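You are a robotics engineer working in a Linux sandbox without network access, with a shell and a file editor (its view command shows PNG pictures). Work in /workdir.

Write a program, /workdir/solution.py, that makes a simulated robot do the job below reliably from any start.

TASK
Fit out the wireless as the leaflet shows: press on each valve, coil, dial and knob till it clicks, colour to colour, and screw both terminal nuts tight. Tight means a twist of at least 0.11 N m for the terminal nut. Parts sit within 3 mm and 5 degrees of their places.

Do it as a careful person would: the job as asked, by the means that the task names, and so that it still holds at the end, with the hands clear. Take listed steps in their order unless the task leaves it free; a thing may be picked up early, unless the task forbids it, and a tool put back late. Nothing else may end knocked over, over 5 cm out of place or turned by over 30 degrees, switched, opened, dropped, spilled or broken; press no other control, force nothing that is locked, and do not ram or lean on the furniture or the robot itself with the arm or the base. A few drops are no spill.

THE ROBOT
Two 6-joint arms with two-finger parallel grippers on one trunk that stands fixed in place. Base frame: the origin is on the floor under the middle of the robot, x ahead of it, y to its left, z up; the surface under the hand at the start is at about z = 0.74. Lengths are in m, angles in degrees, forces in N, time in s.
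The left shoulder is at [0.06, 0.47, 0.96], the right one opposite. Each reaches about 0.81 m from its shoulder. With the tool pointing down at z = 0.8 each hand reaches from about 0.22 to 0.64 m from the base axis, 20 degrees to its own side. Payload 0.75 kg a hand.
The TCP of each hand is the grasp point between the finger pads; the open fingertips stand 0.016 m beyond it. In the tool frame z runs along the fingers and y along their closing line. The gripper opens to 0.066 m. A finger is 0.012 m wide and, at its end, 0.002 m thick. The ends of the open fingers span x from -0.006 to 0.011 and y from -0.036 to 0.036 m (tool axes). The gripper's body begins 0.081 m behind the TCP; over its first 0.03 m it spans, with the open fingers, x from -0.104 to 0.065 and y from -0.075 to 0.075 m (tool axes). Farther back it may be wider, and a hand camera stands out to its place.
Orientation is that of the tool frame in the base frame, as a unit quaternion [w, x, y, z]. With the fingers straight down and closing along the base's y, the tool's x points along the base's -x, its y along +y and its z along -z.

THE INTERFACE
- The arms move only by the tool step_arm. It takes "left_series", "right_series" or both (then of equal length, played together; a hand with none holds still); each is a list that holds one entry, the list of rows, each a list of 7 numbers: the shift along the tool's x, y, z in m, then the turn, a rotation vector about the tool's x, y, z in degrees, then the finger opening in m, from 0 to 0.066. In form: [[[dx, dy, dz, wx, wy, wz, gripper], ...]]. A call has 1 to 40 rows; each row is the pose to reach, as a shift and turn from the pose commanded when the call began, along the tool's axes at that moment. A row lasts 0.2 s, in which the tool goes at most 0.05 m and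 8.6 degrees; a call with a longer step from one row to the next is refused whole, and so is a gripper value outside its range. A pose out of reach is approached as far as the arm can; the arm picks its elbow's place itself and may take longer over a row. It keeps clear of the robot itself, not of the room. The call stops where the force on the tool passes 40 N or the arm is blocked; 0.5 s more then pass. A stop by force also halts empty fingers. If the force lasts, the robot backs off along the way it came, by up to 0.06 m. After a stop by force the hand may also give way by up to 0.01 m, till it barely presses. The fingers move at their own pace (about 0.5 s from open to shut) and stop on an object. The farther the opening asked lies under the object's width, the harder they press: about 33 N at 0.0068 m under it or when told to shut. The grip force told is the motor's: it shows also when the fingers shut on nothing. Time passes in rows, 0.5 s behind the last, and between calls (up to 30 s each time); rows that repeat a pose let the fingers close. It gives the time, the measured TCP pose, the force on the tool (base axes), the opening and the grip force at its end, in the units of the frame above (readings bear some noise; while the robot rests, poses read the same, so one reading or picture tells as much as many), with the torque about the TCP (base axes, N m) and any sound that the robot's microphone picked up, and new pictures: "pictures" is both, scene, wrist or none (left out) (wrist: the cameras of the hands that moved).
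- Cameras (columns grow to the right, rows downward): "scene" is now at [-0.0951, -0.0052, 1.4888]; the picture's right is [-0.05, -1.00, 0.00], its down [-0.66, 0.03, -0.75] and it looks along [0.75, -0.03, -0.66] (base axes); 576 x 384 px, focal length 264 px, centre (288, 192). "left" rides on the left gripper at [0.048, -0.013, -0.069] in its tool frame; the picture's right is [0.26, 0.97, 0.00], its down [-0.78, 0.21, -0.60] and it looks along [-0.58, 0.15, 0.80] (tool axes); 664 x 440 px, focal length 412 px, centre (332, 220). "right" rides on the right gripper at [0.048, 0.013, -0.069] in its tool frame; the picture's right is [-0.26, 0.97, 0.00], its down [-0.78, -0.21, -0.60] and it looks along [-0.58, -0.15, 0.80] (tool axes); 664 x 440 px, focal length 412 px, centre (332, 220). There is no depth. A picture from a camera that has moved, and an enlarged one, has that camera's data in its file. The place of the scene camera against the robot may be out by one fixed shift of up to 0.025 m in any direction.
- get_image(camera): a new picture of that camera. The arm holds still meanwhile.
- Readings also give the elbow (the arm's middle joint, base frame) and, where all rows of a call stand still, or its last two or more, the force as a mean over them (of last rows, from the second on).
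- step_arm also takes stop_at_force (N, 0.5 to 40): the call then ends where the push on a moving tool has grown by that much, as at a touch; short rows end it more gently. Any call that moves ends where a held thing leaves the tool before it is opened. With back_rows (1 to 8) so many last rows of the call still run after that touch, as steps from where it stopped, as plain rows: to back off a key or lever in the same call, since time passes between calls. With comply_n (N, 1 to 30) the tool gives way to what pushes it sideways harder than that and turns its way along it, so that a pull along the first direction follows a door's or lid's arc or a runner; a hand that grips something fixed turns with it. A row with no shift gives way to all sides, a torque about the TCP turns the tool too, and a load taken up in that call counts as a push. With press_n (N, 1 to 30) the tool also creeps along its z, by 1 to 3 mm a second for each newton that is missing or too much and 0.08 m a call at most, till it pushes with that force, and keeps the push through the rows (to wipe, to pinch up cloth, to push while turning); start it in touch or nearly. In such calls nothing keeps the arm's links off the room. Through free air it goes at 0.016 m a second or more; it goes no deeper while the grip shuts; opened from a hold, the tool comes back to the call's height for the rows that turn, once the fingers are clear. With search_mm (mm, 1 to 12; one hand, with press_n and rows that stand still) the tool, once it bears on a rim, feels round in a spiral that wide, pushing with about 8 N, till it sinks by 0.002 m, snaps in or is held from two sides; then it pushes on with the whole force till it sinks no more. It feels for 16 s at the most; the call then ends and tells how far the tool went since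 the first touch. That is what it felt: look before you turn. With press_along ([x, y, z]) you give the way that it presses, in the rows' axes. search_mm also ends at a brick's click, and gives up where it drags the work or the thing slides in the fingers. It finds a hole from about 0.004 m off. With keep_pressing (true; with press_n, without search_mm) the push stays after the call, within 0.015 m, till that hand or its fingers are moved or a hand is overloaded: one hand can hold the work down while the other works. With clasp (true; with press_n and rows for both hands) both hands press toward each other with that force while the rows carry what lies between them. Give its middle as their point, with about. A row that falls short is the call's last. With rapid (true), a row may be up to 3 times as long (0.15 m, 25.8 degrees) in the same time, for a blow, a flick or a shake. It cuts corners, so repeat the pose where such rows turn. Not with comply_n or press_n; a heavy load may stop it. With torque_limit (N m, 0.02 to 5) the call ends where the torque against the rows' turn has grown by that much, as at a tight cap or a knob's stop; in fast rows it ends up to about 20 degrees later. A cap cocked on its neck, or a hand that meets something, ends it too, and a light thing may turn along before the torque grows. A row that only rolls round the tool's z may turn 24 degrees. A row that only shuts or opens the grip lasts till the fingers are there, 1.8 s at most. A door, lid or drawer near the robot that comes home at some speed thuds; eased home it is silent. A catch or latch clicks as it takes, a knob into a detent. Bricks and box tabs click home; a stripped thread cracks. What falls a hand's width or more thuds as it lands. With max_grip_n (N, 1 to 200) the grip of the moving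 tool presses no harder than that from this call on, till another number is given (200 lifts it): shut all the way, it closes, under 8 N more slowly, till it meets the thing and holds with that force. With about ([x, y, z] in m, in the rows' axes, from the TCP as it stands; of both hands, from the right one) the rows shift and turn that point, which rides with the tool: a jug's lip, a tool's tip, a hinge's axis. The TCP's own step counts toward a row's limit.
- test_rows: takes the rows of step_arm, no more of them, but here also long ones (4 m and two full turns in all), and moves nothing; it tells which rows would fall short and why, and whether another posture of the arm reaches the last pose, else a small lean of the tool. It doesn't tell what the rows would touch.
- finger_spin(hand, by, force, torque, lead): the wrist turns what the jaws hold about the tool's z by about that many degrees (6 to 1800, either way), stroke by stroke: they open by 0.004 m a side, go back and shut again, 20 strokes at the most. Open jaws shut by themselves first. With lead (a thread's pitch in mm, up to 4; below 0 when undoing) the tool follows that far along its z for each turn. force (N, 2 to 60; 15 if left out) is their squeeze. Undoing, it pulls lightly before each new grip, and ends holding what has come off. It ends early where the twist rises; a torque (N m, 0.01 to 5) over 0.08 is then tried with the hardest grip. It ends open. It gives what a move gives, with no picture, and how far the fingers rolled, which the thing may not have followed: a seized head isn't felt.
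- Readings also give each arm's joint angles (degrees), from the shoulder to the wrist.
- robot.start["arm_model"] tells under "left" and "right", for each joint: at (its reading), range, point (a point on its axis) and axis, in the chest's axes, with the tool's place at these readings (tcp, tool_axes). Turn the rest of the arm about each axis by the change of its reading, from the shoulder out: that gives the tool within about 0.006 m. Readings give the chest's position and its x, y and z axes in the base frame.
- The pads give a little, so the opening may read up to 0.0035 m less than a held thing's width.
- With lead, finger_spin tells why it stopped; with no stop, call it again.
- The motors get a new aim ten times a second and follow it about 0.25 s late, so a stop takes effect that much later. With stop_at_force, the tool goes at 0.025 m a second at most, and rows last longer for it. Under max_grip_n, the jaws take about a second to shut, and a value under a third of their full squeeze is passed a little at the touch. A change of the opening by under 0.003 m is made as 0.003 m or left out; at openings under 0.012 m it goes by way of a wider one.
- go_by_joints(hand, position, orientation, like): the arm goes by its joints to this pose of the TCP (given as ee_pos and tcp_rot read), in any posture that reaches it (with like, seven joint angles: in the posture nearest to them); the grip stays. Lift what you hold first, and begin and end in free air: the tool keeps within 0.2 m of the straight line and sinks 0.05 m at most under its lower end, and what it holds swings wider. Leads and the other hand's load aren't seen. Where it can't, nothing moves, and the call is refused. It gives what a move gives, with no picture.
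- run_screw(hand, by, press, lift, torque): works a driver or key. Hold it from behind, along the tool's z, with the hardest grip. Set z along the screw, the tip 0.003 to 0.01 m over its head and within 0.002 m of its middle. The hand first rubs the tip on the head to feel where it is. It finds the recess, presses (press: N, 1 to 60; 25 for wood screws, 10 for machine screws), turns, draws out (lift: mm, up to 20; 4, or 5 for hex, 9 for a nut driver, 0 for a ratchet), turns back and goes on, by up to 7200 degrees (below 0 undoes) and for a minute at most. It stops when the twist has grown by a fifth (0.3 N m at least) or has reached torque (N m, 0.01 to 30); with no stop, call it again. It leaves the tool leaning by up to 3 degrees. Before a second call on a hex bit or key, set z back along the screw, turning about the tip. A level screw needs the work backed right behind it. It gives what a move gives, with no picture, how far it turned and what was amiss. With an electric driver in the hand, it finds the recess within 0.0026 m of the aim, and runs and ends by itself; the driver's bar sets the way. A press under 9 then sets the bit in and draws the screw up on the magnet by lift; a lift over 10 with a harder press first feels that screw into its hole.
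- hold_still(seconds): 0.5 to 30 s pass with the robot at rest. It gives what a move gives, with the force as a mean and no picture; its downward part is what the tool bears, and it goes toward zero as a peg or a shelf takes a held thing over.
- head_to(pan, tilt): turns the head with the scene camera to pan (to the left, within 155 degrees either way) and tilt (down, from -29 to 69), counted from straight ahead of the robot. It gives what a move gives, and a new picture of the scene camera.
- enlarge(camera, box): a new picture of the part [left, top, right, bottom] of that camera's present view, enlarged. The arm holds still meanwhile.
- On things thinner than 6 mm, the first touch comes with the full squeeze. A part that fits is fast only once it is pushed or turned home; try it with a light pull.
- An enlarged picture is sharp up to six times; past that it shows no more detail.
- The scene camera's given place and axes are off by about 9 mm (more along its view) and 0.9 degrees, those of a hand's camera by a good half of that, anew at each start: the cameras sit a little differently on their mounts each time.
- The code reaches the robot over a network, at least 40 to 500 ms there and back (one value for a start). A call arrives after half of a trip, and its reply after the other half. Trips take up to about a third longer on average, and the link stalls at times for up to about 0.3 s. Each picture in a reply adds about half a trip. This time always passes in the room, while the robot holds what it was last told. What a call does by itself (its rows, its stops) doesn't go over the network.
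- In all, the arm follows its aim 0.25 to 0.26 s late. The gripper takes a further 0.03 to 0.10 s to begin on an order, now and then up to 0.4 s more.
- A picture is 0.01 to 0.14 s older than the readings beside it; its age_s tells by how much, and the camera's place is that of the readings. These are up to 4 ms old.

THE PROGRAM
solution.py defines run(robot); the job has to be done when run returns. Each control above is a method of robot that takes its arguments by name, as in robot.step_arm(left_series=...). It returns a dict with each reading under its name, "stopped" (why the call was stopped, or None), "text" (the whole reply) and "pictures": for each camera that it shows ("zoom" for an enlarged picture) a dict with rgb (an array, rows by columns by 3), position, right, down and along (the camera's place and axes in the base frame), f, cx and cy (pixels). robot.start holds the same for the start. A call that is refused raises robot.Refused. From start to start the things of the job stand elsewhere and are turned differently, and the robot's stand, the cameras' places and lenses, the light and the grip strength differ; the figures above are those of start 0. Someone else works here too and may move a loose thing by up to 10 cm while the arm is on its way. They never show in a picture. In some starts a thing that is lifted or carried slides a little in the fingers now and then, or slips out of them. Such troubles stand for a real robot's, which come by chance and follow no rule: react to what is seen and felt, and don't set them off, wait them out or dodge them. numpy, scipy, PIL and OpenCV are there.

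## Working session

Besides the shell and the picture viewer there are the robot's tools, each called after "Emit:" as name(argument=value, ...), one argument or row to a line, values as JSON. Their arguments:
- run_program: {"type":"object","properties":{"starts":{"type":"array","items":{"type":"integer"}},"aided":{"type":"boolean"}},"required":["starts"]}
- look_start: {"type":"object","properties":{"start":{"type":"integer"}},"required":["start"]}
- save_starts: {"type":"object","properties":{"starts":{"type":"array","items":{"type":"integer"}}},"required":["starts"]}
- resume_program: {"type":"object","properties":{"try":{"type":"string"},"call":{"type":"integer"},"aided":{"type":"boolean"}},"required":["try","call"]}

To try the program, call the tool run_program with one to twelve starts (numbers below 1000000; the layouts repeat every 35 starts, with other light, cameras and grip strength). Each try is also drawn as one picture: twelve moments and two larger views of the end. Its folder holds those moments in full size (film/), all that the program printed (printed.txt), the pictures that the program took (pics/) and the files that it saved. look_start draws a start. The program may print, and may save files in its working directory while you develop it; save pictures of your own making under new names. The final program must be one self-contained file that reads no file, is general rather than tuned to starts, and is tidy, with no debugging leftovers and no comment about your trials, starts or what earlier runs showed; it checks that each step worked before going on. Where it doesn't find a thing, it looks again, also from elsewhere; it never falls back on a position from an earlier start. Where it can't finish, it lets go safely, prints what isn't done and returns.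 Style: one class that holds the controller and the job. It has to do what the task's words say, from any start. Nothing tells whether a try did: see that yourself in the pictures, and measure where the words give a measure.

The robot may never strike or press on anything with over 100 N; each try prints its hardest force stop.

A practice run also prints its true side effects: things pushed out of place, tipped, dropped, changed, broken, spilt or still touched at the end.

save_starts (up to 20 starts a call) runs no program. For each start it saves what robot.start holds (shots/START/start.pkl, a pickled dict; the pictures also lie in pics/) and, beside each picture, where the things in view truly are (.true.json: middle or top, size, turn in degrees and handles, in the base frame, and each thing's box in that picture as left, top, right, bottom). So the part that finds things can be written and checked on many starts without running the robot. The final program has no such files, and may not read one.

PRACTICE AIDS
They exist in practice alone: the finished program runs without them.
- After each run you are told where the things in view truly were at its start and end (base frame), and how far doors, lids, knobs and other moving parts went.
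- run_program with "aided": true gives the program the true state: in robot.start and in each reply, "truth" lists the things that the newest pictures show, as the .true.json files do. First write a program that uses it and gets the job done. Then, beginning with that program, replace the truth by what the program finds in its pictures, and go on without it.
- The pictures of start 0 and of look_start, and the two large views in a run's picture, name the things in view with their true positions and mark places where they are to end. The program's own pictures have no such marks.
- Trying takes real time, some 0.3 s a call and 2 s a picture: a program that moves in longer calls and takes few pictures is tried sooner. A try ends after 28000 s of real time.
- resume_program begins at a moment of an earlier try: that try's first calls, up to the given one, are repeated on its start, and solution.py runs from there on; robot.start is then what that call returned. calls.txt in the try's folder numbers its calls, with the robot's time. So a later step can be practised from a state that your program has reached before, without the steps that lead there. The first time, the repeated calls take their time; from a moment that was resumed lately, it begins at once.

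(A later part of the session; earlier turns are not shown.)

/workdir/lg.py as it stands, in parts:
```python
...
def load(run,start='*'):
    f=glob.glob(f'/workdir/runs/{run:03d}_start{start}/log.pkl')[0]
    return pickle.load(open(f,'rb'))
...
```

```bash
cd /workdir && cat src/d_motion.py src/e_sight.py src/z_run.py dev2.py solution.py
```

```text
# ---------------------------------------------------------------- the controller and the job

OFFSET, PLAY, CAMERA = ({hand: slice(k + 18 * i, k + 6 + 18 * i) for i, hand in enumerate(SIDE)} for k in (0, 6, 12))
WIRELESS, IN_HAND, STATES = slice(36, 39), slice(39, 45), 45
PLAY_SIZE = np.radians([0.15, 0.15, 0.2, 0.4, 0.6, 0.3])
PINCH = np.array([0.0025, 0.0, 0.008])
Grasp = namedtuple("Grasp", "cost hand pick put")


class Fitter:
    def __init__(self, robot):
        self.robot = robot
        self.reply = robot.start
        self.aim = {hand: self.joints(hand) for hand in SIDE}
        self.sag = {hand: np.zeros(6) for hand in SIDE}
        self.opening = {hand: WIDEST for hand in SIDE}
        self.last_seen = dict(self.aim)
        self.mount = dict(MOUNT)
        arm = np.r_[np.radians([1.2, 1.0, 1.2, 2.5, 2.5, 2.5]), PLAY_SIZE, [0.0007] * 3, np.radians([0.3] * 3)]
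        self.state = np.zeros(STATES)
        self.doubt = np.diag(np.r_[arm, arm, np.zeros(9)] ** 2)
        self.holder = self.held = None
        self.loose, self.fitted = [], []
        self.clicks = 0

    # ------------------------------------------------------------ moving

    def call(self, name, **args):
        reply = getattr(self.robot, name)(**args)
        if "left_ee_pos" in reply:
            self.reply = reply
        self.clicks += any(word in str(reply.get("heard")) for word in ("snap", "click"))
        return reply

    def joints(self, hand):
        """The motors' angles, sharpened by the finer reading of the tool's place."""
        q = np.radians(self.reply[hand + "_joint angles"])[[0, 1, 3, 4, 5, 6]]
        q[[0, 3, 5]] *= -SIDE[hand]
        p, _, J = forward(hand, q)
        return q + J[:3].T @ np.linalg.solve(J[:3] @ J[:3].T + 0.005 * np.eye(3), self.reply[hand + "_ee_pos"] - p)

    def joint_errors(self, hand):
        return self.state[OFFSET[hand]] + self.state[PLAY[hand]]

    def posture(self, hand):
        return self.joints(hand) + self.joint_errors(hand)

    def pose(self, hand):
        return forward(hand, self.posture(hand))[:2]

    def width(self, hand):
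        return self.reply[hand + "_gripper_width"]

    def send(self, hand, aims, **options):
        """Play a list of joint aims as rows, with more of them where a step would be too long."""
        steps = [self.aim[hand]]
        for q in aims:
            (p0, R0, _), (p1, R1, _) = forward(hand, steps[-1]), forward(hand, q)
            most = 23.0 if np.abs(q - steps[-1])[:5].max() < 1e-9 else 8.0
            n = int(max(np.linalg.norm(p1 - p0) / 0.045, np.degrees(np.linalg.norm(log(R0.T @ R1))) / most)) + 1
            steps += list(np.linspace(steps[-1], q, n + 1)[1:])
        for k in range(1, len(steps), 40):
            p0, R0, _ = forward(hand, self.aim[hand])
            poses = [forward(hand, q) for q in steps[k:k + 40]]
            rows = [np.r_[R0.T @ (p - p0), np.degrees(log(R0.T @ R)), self.opening[hand]].tolist() for p, R, _ in poses]
            reply = self.call("step_arm", **{hand + "_series": [rows]}, **options)
            if reply["stopped"]:
                self.aim[hand] = self.joints(hand)
                break
            self.aim[hand] = steps[k:k + 40][-1]
        if abs(self.aim[hand][3] - self.joints(hand)[3]) > 0.1:
            self.aim[hand] = inverse(hand, *forward(hand, self.aim[hand])[:2], near=self.joints(hand))
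        return reply

    def move(self, hand, *goals, step=0.03, touch=False, **options):
        """Go through postures in straight lines, with each joint's aim leading it by its friction."""
        last, errors = self.joints(hand), self.joint_errors(hand)
        path = [q - errors for a, b in zip((last + errors, *goals), goals) for q in between(hand, a, b, step)]
        lead, aims = self.aim[hand] - last - self.sag[hand], []
        for q in path:
            band = friction(hand, q)
            lead = np.clip(np.clip(lead, -band, band) + (q - last) * band / np.radians(0.06), -band, band)
            aims.append(q + self.sag[hand] + lead)
            last = q
        reply = self.send(hand, aims, **options)
        if not touch and not reply["stopped"]:
            lead = self.aim[hand] - self.joints(hand) - self.sag[hand]
            self.sag[hand] += lead - np.clip(lead, -band, band)
        return reply

    def set_fingers(self, hand, opening, **options):
        self.opening[hand] = float(min(opening, WIDEST))
        return self.send(hand, [self.aim[hand]] * 3, **options)

    def push(self, hand, point, newtons):
        """Bear down that much harder at a point, by winding up each joint with the torque that it takes."""
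        p, _, J = forward(hand, self.posture(hand))
        wind = (carried(point - p) @ J)[2] * -newtons / STIFFNESS
        return self.send(hand, [self.aim[hand] + wind * k for k in (1 / 3, 2 / 3, 1, 1)])

    def ease(self, hand):
        """Take all push off the joints."""
        slack = self.joints(hand) + self.sag[hand]
        return self.send(hand, [self.aim[hand] + (slack - self.aim[hand]) * k for k in (1 / 3, 2 / 3, 1)])

    # ------------------------------------------------------------ keeping clear

    def wireless(self):
        x, y, heading = self.state[WIRELESS]
        return np.array([x, y, TABLE]), turn(2, heading)

    def on_panel(self, place, height=0.0):
        """A part of the place's kind, upright at that height over the place."""
        t, R = self.wireless()
        return Part(place.kind, t + R @ [*place.at, PANEL] / 1000 + height * UP, R)

    def pillars(self, but=None):
        """All that stands on the table and the panel, but for one part or place, as rows of x, y, radius, foot, top."""
        parts = [part for part in self.loose if part is not but]
        parts += [self.on_panel(place, place.kind.home) for place in self.fitted if place is not but]
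        rows = [[*(t + R[:, 1] * y / 1000)[:2], r / 1000, t[2], t[2] + top / 1000] for kind, t, R in parts for y, r, top in kind.pillars]
        for place in PLACES:
            if place not in self.fitted and place is not but:
                t = self.on_panel(place).t
                rows.append([*t[:2], 0.018 if place.kind in VALVES.values() else 0.01, t[2], t[2] + place.kind.meets])
        return np.array(rows)

    def clearance(self, points, pillars, low=0.0):
        """The least gap between the points and anything; points under the height low may come near what lies flat."""
        t, R = self.wireless()
        over = points[points[:, 2] >= low] - t
        box = (np.abs(over @ R) - [0.18, 0.105, PANEL / 1000]).max(1)
        aside = np.hypot(points[:, :1] - pillars[:, 0], points[:, 1:2] - pillars[:, 1]) - pillars[:, 2]
        return min(over[:, 2].min(), box.min(), np.maximum(aside, points[:, 2:] - pillars[:, 4]).min())

    def skin(self, hand):
        """Points round the hand and what it holds, in the tool frame."""
        points = hand_points(hand, self.width(hand))
        if self.holder == hand:
            kind, t, R = self.in_hand()
            points = np.vstack([points, t + body_of(kind) @ R.T])
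        return points

    def travel(self, hand, goal, **options):
        """Go to a posture: straight up as far as it takes to clear everything, across, and straight down."""
        ends = [(q, forward(hand, q)[0]) for q in (self.posture(hand), goal)]
        points, pillars = self.skin(hand), self.pillars()
        for height in min(p[2] for _, p in ends) + np.arange(0, 0.25, 0.015):
            stops = [shifted(hand, q, np.r_[p[:2], max(p[2], height)]) for q, p in ends]
            poses = (forward(hand, q) for q in stops[:1] + between(hand, *stops, 0.025))
            if all(self.clearance(p + points @ R.T, pillars) > 0.022 for p, R, _ in poses):
                break
        way = [q for q, (_, p) in zip(stops, ends) if p[2] < height]
        reply = self.move(hand, *way, goal, **options)
        if reply["stopped"]:
            raise RuntimeError(f"the {hand} hand was stopped on its way")
        return reply

    def park(self, hand):
        home = np.array([0.35, 0.42 * SIDE[hand], 1.0])
        if np.linalg.norm(self.pose(hand)[0] - home) > 0.03:
            self.travel(hand, inverse(hand, home, tool_axes(0, 0.15)))

    # ------------------------------------------------------------ seeing

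    def camera(self, hand):
        """The place and axes of a hand's camera in the tool frame."""
        (t, R), error = self.mount[hand], self.state[CAMERA[hand]]
        return t + error[:3], exp(error[3:]) @ R

    def in_hand(self):
        """The held part in the tool frame."""
        (kind, t, R), error = self.held, self.state[IN_HAND]
        return Part(kind, t + error[:3], exp(error[3:]) @ R)

    def carrying(self):
        """The held part in the base frame."""
        (p, axes), (kind, t, R) = self.pose(self.holder), self.in_hand()
        return Part(kind, p + axes @ t, axes @ R)

    def forget(self, block, doubt):
        self.doubt[block] = self.doubt[:, block] = 0
        self.doubt[block, block] = doubt

    def age(self, hand):
        """Let the play that was last seen in the joints fade with the way they have gone since."""
        q, k = self.joints(hand), PLAY[hand]
        keep = np.exp(-np.linalg.norm(q - self.last_seen[hand]) / 0.8 - 0.01)
        self.state[k] *= keep
        self.doubt[k] *= keep
        self.doubt[:, k] *= keep
        self.doubt[k, k] += np.diag(PLAY_SIZE**2) * (1 - keep**2)
        self.last_seen[hand] = q

    def view(self, hand, picture):
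        """A hand camera's picture as a view in the base frame."""
        (p, axes), (t, R) = self.pose(hand), self.camera(hand)
        return view_of(picture, p + axes @ t, axes @ R)

    def picture(self, hand, at=None, zoom=2.0):
        """A new picture of a hand's camera, enlarged round a point if one is given."""
        self.age(hand)
        if at is None:
            return self.call("get_image", camera=hand)["pictures"][hand]
        whole = self.view(hand, self.robot.start["pictures"][hand])
        half = np.array(whole.rgb.shape[1::-1]) / (2 * zoom)
        middle = np.clip(project(whole, at), half, (2 * zoom - 1) * half)
        return self.call("enlarge", camera=hand, box=np.r_[middle - half, middle + half].astype(int).tolist())["pictures"]["zoom"]

    def hands_in(self, hand):
        """Clouds of points that stand in the way of a hand's camera: its fingers and the other hand."""
        (p, R), (q, S) = self.pose(hand), self.pose(OTHER[hand])
        hulls = [p + hull @ R.T for hull in finger_hulls(self.width(hand))]
        far = hand_points(OTHER[hand], self.width(OTHER[hand]))
        return hulls + [q + far[pick] @ S.T for pick in (far[:, 2] > -0.07, far[:, 2] < -0.06)]

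    def seeming(self, hand, t):
        """How errors in the state make a thing at t seem shifted and turned to a hand's camera."""
        p, R, J = forward(hand, self.posture(hand))
        H = np.zeros((6, STATES))
        H[:, OFFSET[hand]] = H[:, PLAY[hand]] = -carried(t - p) @ J
        H[:, CAMERA[hand]] = -carried(t - p - R @ self.camera(hand)[0]) @ np.kron(np.eye(2), R)
        return H

    def swaying(self, t):
        """How errors in the state shift and turn the held part at t."""
        p, R, J = forward(self.holder, self.posture(self.holder))
        H = np.zeros((6, STATES))
        H[:, OFFSET[self.holder]] = H[:, PLAY[self.holder]] = carried(t - p) @ J
        H[:, IN_HAND] = np.kron(np.eye(2), R)
        return H

    def correct(self, view, outline, t, R, H, blur, least):
        """Fit an outline and take the result into the state; H tells how the state bears on the thing's pose."""
        expected = H @ self.doubt @ H.T + blur
        fit = locate(view, outline, t, R, expected * 4)
        if fit.count < 25 or fit.agree < least:
            return None
        firm = np.linalg.inv(expected)
        gain = self.doubt @ H.T @ firm
        self.state += gain @ fit.shift
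        self.doubt -= gain @ (expected - np.linalg.inv(fit.weight / 4 + firm)) @ gain.T
        return fit

    def hidden_by_parts(self):
        """The pillars of the fitted parts in the frame of the wireless."""
        return [(x, y + dy, r + 1, PANEL - 1, PANEL + kind.home * 1000 + top + 1)
                for kind, (x, y) in self.fitted for dy, r, top in kind.pillars]

    def see_wireless(self, hand, picture):
        t, R = self.wireless()
        H, hulls = self.seeming(hand, t), self.hands_in(hand)
        H[[0, 1, 5], WIRELESS] = np.eye(3)
        if self.holder:
            kind, at, axes = self.carrying()
            hulls.append(at + body_of(kind) @ axes.T)
        outline = partial(wireless_outline, pillars=self.hidden_by_parts())
        return self.correct(blinded(self.view(hand, picture), hulls), outline, t, R, H, spread(0.1, 0.03), 0.45)

    def see_held(self, hand, picture):
        kind, t, R = self.carrying()
        view = self.view(hand, picture)
        if hand != self.holder:
            view = blinded(view, self.hands_in(hand))
        return self.correct(view, kind.outline, t, R, self.seeming(hand, t) + self.swaying(t), spread(0.15, 0.3), 0.45)

    def see_fingers(self, hand):
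        """Find where the camera sits on the hand, from the fingers at two openings."""
        sights, (t, R) = [], MOUNT[hand]
        for opening in (0.03, WIDEST):
            picture = self.set_fingers(hand, opening, pictures="wrist")["pictures"][hand]
            sights.append((view_of(picture, t, R), partial(finger_outline, self.width(hand))))
        pose = np.zeros(3), np.eye(3), spread(4, 0.4)
        depths = np.outer(np.arange(-0.012, 0.013, 0.003), np.r_[R[:, 2], 0, 0, 0])
        fit = max((align(sights, *pose, vote(*sight, *pose, 70, depths)[1]) for sight in sights), key=lambda fit: fit.agree)
        if fit.agree > 0.55:
            self.mount[hand] = fit.R.T @ (t - fit.t), fit.R.T @ R
        return fit.agree > 0.55

    def viewpoint(self, hand, point, distance, lean, heading):
        """The posture in which the hand's camera looks at a point from that distance."""
        (t, axes), R = MOUNT[hand], tool_axes(heading, lean)
        return inverse(hand, point - R @ (t + distance * axes[:, 2]), R)

    def head_view(self, middle, zoom):
        """An enlarged picture of the head's camera round a point, and its view as the robot gives it."""
        half = np.array(self.head.rgb.shape[1::-1]) / (2 * zoom)
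        middle = np.clip(project(self.head, middle), half, (2 * zoom - 1) * half)
        box = np.r_[middle - half, middle + half].astype(int).tolist()
        return view_of(self.call("enlarge", camera="scene", box=box)["pictures"]["zoom"])

    def find_wireless(self):
        """Search the head's picture for the wireless, which faces the robot more or less."""
        t, R = np.array([0.56, 0.0, TABLE]), turn(2, -np.pi / 2)
        view = self.head_view(t, 2.6)
        outline, doubt = partial(wireless_outline, pillars=self.hidden_by_parts()), spread([100, 100, 3], [0.5, 0.5, 4])
        start = vote(view, outline, t, R, doubt, 96, np.outer(np.radians(np.arange(-40, 41, 4)), ROLL))[1]
        t, R = t + start[:3], exp(start[3:]) @ R
        fit = align([(view, outline)], t, R, spread(15, [1, 1, 4]))
        if fit.agree < 0.45:
            raise RuntimeError("the wireless is not to be seen")
        ray = fit.t - view.t
        self.state[WIRELESS] = *(view.t + ray * (TABLE - view.t[2]) / ray[2])[:2], azimuth(fit.R[:, 0])
        self.forget(WIRELESS, np.diag([0.02, 0.02, 0.03]) ** 2)
        self.head_sees = fit.t, fit.R

    def calibrate(self, hand, leans):
        """Look at the wireless from several postures, to learn the errors of the arm's joints."""
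        for lean, distance, swing in leans:
            t, R = self.wireless()
            point = t + R @ [-0.05 * SIDE[hand], 0.01, 0.06 + max(0.0, np.radians(lean - 35) * distance)]
            heading = azimuth(point - SHOULDER[hand]) + np.radians(swing) * SIDE[hand]
            self.travel(hand, self.viewpoint(hand, point, distance, np.radians(lean), heading))
            if not self.see_wireless(hand, self.picture(hand)):
                raise RuntimeError(f"the {hand} camera does not see the wireless")
        self.park(hand)


def run(robot):
    Fitter(robot).run()
import pickle,time,atexit,cv2
import sol
from sol import *
np.set_printoptions(precision=1,suppress=True,linewidth=200)
D=np.radians
class Dev(Fitter):
    def __init__(s,robot):
        s.log=[]; s.n=0; s.truth=robot.start.get('truth') or []; s.notes=[]
        super().__init__(robot)
        atexit.register(s.save)
    def save(s): pickle.dump(s.log,open('log.pkl','wb'))
    def snapshot(s):
        k=lambda p:(p.kind.name,*p[1:])
        return dict(state=s.state.copy(),doubt=s.doubt.copy(),mount=dict(s.mount),aim=dict(s.aim),sag={h:v.copy() for h,v in s.sag.items()},opening=dict(s.opening),last_seen=dict(s.last_seen),holder=s.holder,held=s.held and k(s.held),loose=[k(p) for p in s.loose],fitted=[PLACES.index(p) for p in s.fitted],head_sees=getattr(s,'head_sees',None))
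    def call(s,name,**k):
        if s.log: s.log[-1]['after']=s.snapshot()
        before=s.snapshot()
        r=super().call(name,**k); s.n+=1
        if r.get('truth'): s.truth=r['truth']
        e={a:b for a,b in r.items() if a!='pictures'}; e.update(n=s.n,name=name,args=k,before=before,by=[f.name for f in __import__('traceback').extract_stack()[-7:-1] if 'sol.py' in f.filename])
        e['cams']={c:dict(p,rgb=cv2.imencode('.jpg',p['rgb'],[cv2.IMWRITE_JPEG_QUALITY,97,cv2.IMWRITE_JPEG_SAMPLING_FACTOR,cv2.IMWRITE_JPEG_SAMPLING_FACTOR_444])[1]) for c,p in (r.get('pictures') or {}).items()}
        s.log.append(e)
        if r.get('stopped'): s.say('STOP',r['stopped'][:110])
        if r.get('heard'): s.say('heard',r['heard'])
        return r
    def say(s,*a): print(s.n,*a)
    def thing(s,name,near=None):
        c=[t for t in s.truth if name in t['name']]
        if near is not None: c.sort(key=lambda t:np.linalg.norm(np.array(t['centre'])[:2]-np.array(near)[:2]))
        return c[0] if c else None
import sys; sys.path.insert(0,'/workdir')
from dev2 import *
class X(Dev):
    def correct(s,view,outline,t,R,H,blur,least):
        f=super().correct(view,outline,t,R,H,blur,least); s.say('fit',*(('%.2f'%f.agree,f.count,f.shift[:3]*1000,np.degrees(f.shift[3:])) if f else ('NONE',))); return f
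def run(robot):
    x=X(robot); x.state[WIRELESS]=0.56,0,-np.pi/2
    for h in SIDE: x.park(h); x.say(x.see_fingers(h),(x.mount[h][0]-MOUNT[h][0])*1000)
    x.head=view_of(x.call('head_to',pan=0,tilt=48)['pictures']['scene'])
    x.find_wireless(); x.say(x.state[WIRELESS]*[1000,1000,57.3],x.thing('wireless'))
    for s in (1,-1): x.head_view(np.array([0.52,0.25*s,0.76]),3.2)
    for h in SIDE:
        x.calibrate(h,[(5,0.27,0),(25,0.26,30),(50,0.28,0),(15,0.24,-25)])
        x.say(np.degrees(x.state[OFFSET[h]]),x.state[WIRELESS]*[1000,1000,57.3])
    x.save()
```

```bash
cd /workdir && ls runs/018_start0 runs/018_start0/pics && cat runs/018_start0/printed.txt | head -30; cat lg.py dv.py mont.py
```

```text
runs/018_start0:
calls.txt
film
film.png
log.pkl
pics
printed.txt
solution.py

runs/018_start0/pics:
000_left.json
000_left.png
000_right.json
000_right.png
000_scene.json
000_scene.png
002_left.json
002_left.png
003_left.json
003_left.png
006_right.json
006_right.png
007_right.json
007_right.png
009_scene.json
009_scene.png
010_zoom.json
010_zoom.png
011_zoom.json
011_zoom.png
012_zoom.json
012_zoom.png
016_left.json
016_left.png
3 True [-0.3  3.5 -0.8]
6 True [  1.7   2.2 -10. ]
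8 [ 650.6  -30.2 -101.3] {'name': 'valve wireless', 'centre': [0.607, -0.024, 0.776], 'size': [0.36, 0.21, 0.073], 'yaw': -101.0, 'tilt': 0, 'foot_top_z': [0.74, 0.813]}
13 fit NONE
Traceback (most recent call last):
  File "solution.py", line 13, in run
    x.calibrate(h,[(5,0.27,0),(25,0.26,30),(50,0.28,0),(15,0.24,-25)])
    ~~~~~~~~~~~^^^^^^^^^^^^^^^^^^^^^^^^^^^^^^^^^^^^^^^^^^^^^^^^^^^^^^^
  File "/workdir/sol.py", line 792, in calibrate
    raise RuntimeError(f"the {hand} camera does not see the wireless")
RuntimeError: the left camera does not see the wireless
import pickle,glob,cv2,numpy as np
from mont import mont
def load(run,start='*'):
    f=glob.glob(f'/workdir/runs/{run:03d}_start{start}/log.pkl')[0]
    return pickle.load(open(f,'rb'))
def pics(run,start='*'):
    return [(e['n'],c,p,e) for e in load(run,start) for c,p in e['cams'].items()]
def plot(series,title='',W=270,H=200):
    im=np.full((H,W,3),255,np.uint8); X=np.concatenate([s[0] for s in series]); Y=np.concatenate([s[1] for s in series])
    x0,x1,y0,y1=X.min(),X.max(),Y.min(),Y.max()
    for (x,y),c in zip(series,[(200,0,0),(0,0,220),(0,150,0),(0,0,0),(200,0,200),(0,160,160)]*5):
        p=np.c_[8+(np.array(x)-x0)/(x1-x0+1e-9)*(W-16),H-18-(np.array(y)-y0)/(y1-y0+1e-9)*(H-40)].astype(np.int32)
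        cv2.polylines(im,[p],False,c,1,cv2.LINE_AA)
        for u in p: cv2.circle(im,tuple(int(a) for a in u),2,c,-1)
    cv2.putText(im,f'{title} y {y0:.2f}..{y1:.2f}',(2,12),0,.42,(0,0,0),1,cv2.LINE_AA); cv2.putText(im,f'x {x0:.2f}..{x1:.2f}',(2,H-3),0,.42,(0,0,0),1,cv2.LINE_AA)
    cv2.rectangle(im,(0,0),(W-1,H-1),(150,150,150)); return im
from vis import *
from lg import *
np.set_printoptions(precision=2,suppress=True,linewidth=200)
def draw(view,outline,t,R,s=1,crop=None,col=(0,255,255),im=None):
    if im is None: im=cv2.resize((255*(np.nan_to_num(view.rgb).clip(0,255)/255)**0.75).astype(np.uint8),None,fx=s,fy=s,interpolation=cv2.INTER_CUBIC)
    px=edges_in(view,outline,t,R)[1]
    for u in px: cv2.circle(im,tuple(int(a) for a in np.round(((u+.5)*s-.5)*8)),9,col,-1,cv2.LINE_AA,3)
    if crop:
        c=(project(view,t) if not len(px) else (px.min(0)+px.max(0))/2)*s; im=cv2.getRectSubPix(im,(crop,crop),(float(round(c[0])),float(round(c[1]))))
    return im
def bundle(items,make,m0,sig,rounds=4,spans=(12,8,5,4)):
    """items: dicts(views,args,t,R,doubt). make(m,*arg)->outline. fits shared shape m and each pose"""
    from scipy.optimize import least_squares
    m=np.array(m0,float); sig=np.array(sig,float)
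    for it in items: it.setdefault('x',np.zeros(6))
    for r in range(rounds):
        H=np.diag(1/sig**2); g=(m0-m)/sig**2; rr=[]
        for it in items:
            f=align(it['views'],[make(m,*a) for a in it['args']],it['t'],it['R'],it['doubt'],spans if r==0 else spans[-2:],it['x']); it['x']=f.shift; it['fit']=f
            A=[];b=[];W=[]
            for v,a in zip(it['views'],it['args']):
                eye=(v.t-f.t)@f.R*1000; tab=make(m,*a)(eye); tab0=np.c_[tab[:,:9],np.arange(len(tab)),np.zeros((len(tab),2))]
                P,px,n,idx=edges_in(v,lambda e:tab0,f.t,f.R); idx=idx[:,0].astype(int)
                if not len(idx): continue
                sp=spans[min(r+1,len(spans)-1)]
                off,w=edge_candidates(v,px,n,tab[idx,9:],sp); sh=w*np.exp(-.5*(off/(sp/2.5))**2); tot=sh.sum(1)
                push=np.transpose([((project(v,P+e*1e-5)-px)*n).sum(1) for e in np.eye(3)])*1e5
                Jm=np.transpose([(push*((make(m+e*1e-3*s,*a)(eye)[idx,:3]-tab[idx,:3])@f.R.T/1000)).sum(1)/(1e-3*s) for e,s in zip(np.eye(len(m)),sig)])
                A.append(np.c_[push,np.cross(P-f.t,push),Jm]); b.append((sh*off).sum(1)/(tot+1e-9)); W.append(tot/(tot+.15))
            if not A: continue
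            A,b,W=map(np.concatenate,(A,b,W)); N=A.T@(A*W[:,None]); v=A.T@(W*b); F=np.linalg.inv(it['doubt']); N[:6,:6]+=F; v[:6]-=F@it['x']
            Ki=np.linalg.inv(N[:6,:6]); H+=N[6:,6:]-N[6:,:6]@Ki@N[:6,6:]; g+=v[6:]-N[6:,:6]@Ki@v[:6]; it['back']=(Ki,v[:6],N[:6,6:]); rr.append(np.sqrt((W*b*b).sum()/W.sum()))
        d=np.linalg.solve(H,g); m+=d
        for it in items:
            if 'back' in it: Ki,v,B=it.pop('back'); it['x']=it['x']+Ki@(v-B@d)
        print('round',r,m,'rms',np.median(rr).round(2))
    print('sd',np.sqrt(np.diag(np.linalg.inv(H))))
    return m
import sys
from PIL import Image
def mont(files,out,cols=3,scale=1.0):
    ims=[Image.open(f).convert('RGB') if isinstance(f,str) else Image.fromarray(f) for f in files]
    ims=[i.resize((int(i.width*scale),int(i.height*scale)),Image.LANCZOS) if scale!=1 else i for i in ims]
    w=max(i.width for i in ims);h=max(i.height for i in ims)
    W=Image.new('RGB',(w*min(cols,len(ims)),h*((len(ims)+cols-1)//cols)))
    for k,i in enumerate(ims): W.paste(i,((k%cols)*w,(k//cols)*h))
    W.save(out)
if __name__=='__main__':
    mont(sys.argv[4:],sys.argv[1],int(sys.argv[2]),float(sys.argv[3]))
```

View /workdir/start0/pics/000_scene.png

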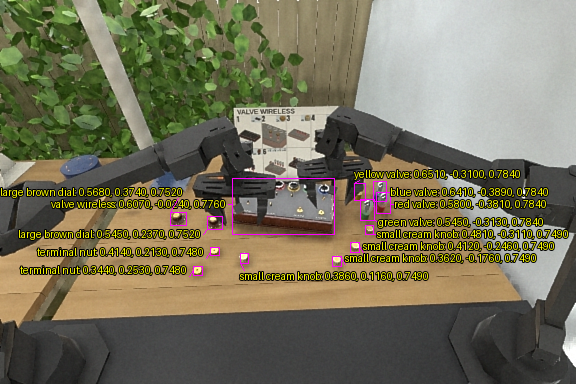

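```bash
cd /workdir && python3 mont.py v/a.png 2 1 runs/018_start0/pics/009_scene.png runs/018_start0/pics/010_zoom.png runs/018_start0/pics/011_zoom.png runs/018_start0/pics/012_zoom.png runs/018_start0/pics/016_left.png; cat runs/018_start0/pics/010_zoom.json; cat runs/018_start0/calls.txt | cut -c1-150
```

```text
{"position": [-0.103, 0.0001, 1.4767], "right": [0.001, -1.0, 0.0], "down": [-0.7437, -0.0007, -0.6685], "along": [0.6685, 0.0007, -0.7437], "f": 685.1, "cx": 290.6, "cy": 194.6, "age_s": 0.03}1 3.0 s step_arm
2 4.5 s step_arm
3 6.0 s step_arm
4 8.8 s step_arm
5 10.2 s step_arm
6 11.7 s step_arm
7 13.1 s head_to
8 13.3 s enlarge
9 13.7 s enlarge
10 13.9 s enlarge
11 17.3 s step_arm
12 18.2 s step_arm
13 18.3 s get_image
```

View /workdir/v/a.png

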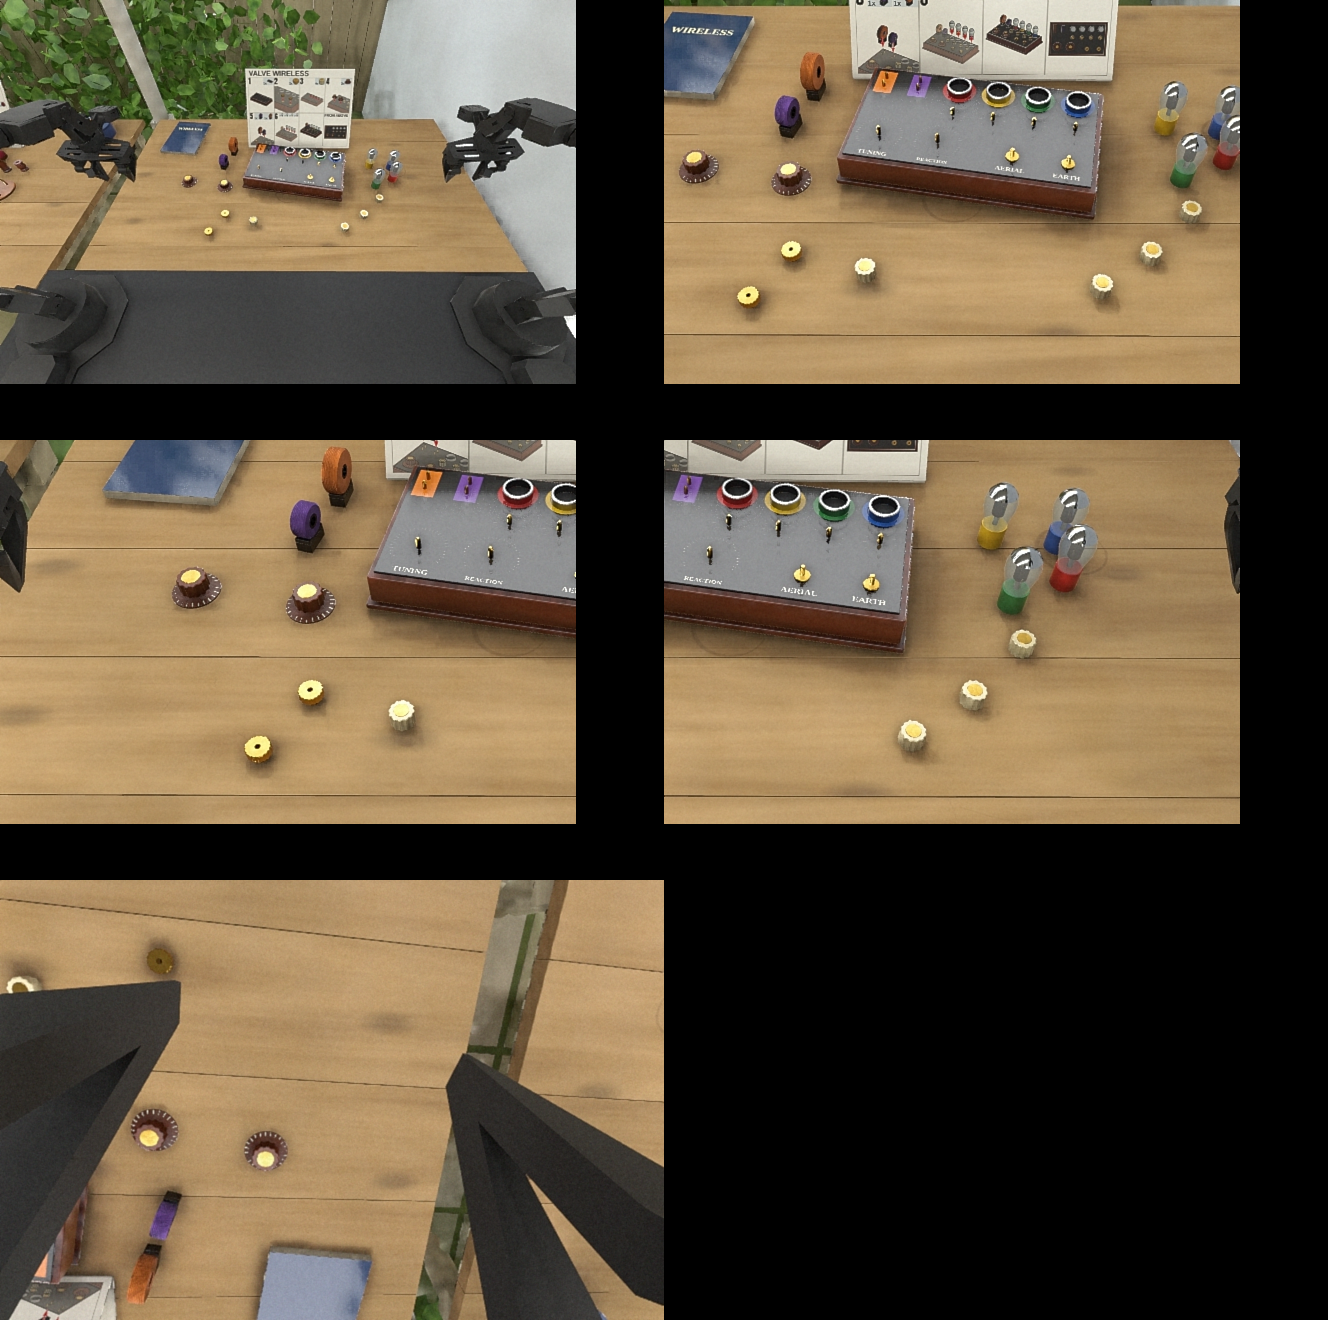

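```bash
cd /workdir && cat > t1.py <<'E'
from lg import *
from sol import *
np.set_printoptions(precision=3,suppress=True,linewidth=200)
for st in (0,1):
  L=load(18,st)
  for e in L[9:16]:
    print(e['n'],e['name'],e.get('left_ee_pos'),e.get('left_joint angles'),e.get('stopped'),np.degrees(e['before']['aim']['left']))
    if e['name']=='step_arm': print(len(e['args']['left_series'][0]) if 'left_series' in e['args'] else '', e['text'][:300])
E
python3 t1.py
```

```text
10 enlarge None None None [-10.729 -16.927 119.761   1.886  68.439 -11.272]
11 step_arm [0.3674, 0.3883, 1.1563] [15.3, 6.0, 0.0, 65.4, -0.8, 125.2, 9.7] None [-10.729 -16.927 119.761   1.886  68.439 -11.272]
40 t: 17.3
left_ee_pos: [0.3674, 0.3883, 1.1563]
left_tcp_rot: [-0.139, 0.044, 0.989, 0.038]
left_ft_force: [-11.0, 3.7, -8.6]
left_wrist_torque: [-0.14, -0.26, -0.02]
left_gripper_width: 0.066
left_finger_force: 0.1
left_joint angles: [15.3, 6.0, 0.0, 65.4, -0.8, 125.2, 9.7]
left_elbow: [0.1469, 0.446
12 step_arm [0.3507, 0.3906, 1.1516] [15.5, 3.7, 0.0, 69.9, -0.5, 125.5, 10.1] None [-30.419  79.822  20.55    0.902 198.357  -5.811]
35 t: 18.2
left_ee_pos: [0.3507, 0.3906, 1.1516]
left_tcp_rot: [-0.16, 0.044, 0.985, 0.041]
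left_ft_force: [11.9, -2.4, 6.1]
left_wrist_torque: [-0.01, -0.34, -0.01]
left_gripper_width: 0.066
left_finger_force: 0.1
left_joint angles: [15.5, 3.7, 0.0, 69.9, -0.5, 125.5, 10.1]
left_elbow: [0.136, 0.4489,
13 get_image None None None [-39.471  59.302  89.305   0.174 268.808  -0.976]
10 enlarge None None None [-10.729 -16.927 119.761   1.886  68.439 -11.272]
11 step_arm [0.4823, 0.0939, 0.8723] [41.9, 65.8, 0.0, 16.3, -0.7, 106.5, 2.7] None [-10.729 -16.927 119.761   1.886  68.439 -11.272]
13 t: 17.1
left_ee_pos: [0.4823, 0.0939, 0.8723]
left_tcp_rot: [-0.067, 0.333, 0.94, 0.034]
left_ft_force: [-6.2, 5.5, 0.3]
left_wrist_torque: [-0.07, 0.02, 0.01]
left_gripper_width: 0.066
left_finger_force: 0.1
left_joint angles: [41.9, 65.8, 0.0, 16.3, -0.7, 106.5, 2.7]
left_elbow: [0.2819, 0.2711, 1
12 get_image None None None [-41.86   63.595  20.55    0.675 104.002  -2.571]
13 step_arm [0.4568, 0.0177, 0.856] [55.0, 47.7, 0.0, 57.5, -21.6, 62.3, 50.5] None [-41.86   63.595  20.55    0.675 104.002  -2.571]
8 t: 19.7
left_ee_pos: [0.4568, 0.0177, 0.856]
left_tcp_rot: [0.204, 0.107, 0.973, 0.02]
left_ft_force: [13.3, -19.4, -3.7]
left_wrist_torque: [0.11, 0.23, 0.12]
left_gripper_width: 0.066
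left_finger_force: 0.1
left_joint angles: [55.0, 47.7, 0.0, 57.5, -21.6, 62.3, 50.5]
left_elbow: [0.21, 0.255, 1.1
14 get_image None None None [-54.905  45.755  58.561  21.981  61.486 -50.974]
15 step_arm [0.4476, 0.1056, 0.885] [44.3, 20.6, 0.0, 112.7, 43.6, -4.1, -43.6] None [-54.905  45.755  58.561  21.981  61.486 -50.974]
13 t: 23.3
left_ee_pos: [0.4476, 0.1056, 0.885]
left_tcp_rot: [0.398, 0.333, 0.844, -0.138]
left_ft_force: [8.3, -6.9, -6.5]
left_wrist_torque: [0.11, 0.19, -0.2]
left_gripper_width: 0.066
left_finger_force: 0.1
left_joint angles: [44.3, 20.6, 0.0, 112.7, 43.6, -4.1, -43.6]
left_elbow: [0.1749, 0.357, 
16 get_image None None None [-44.541  19.517 113.045 -47.794  -4.551  47.374]
```

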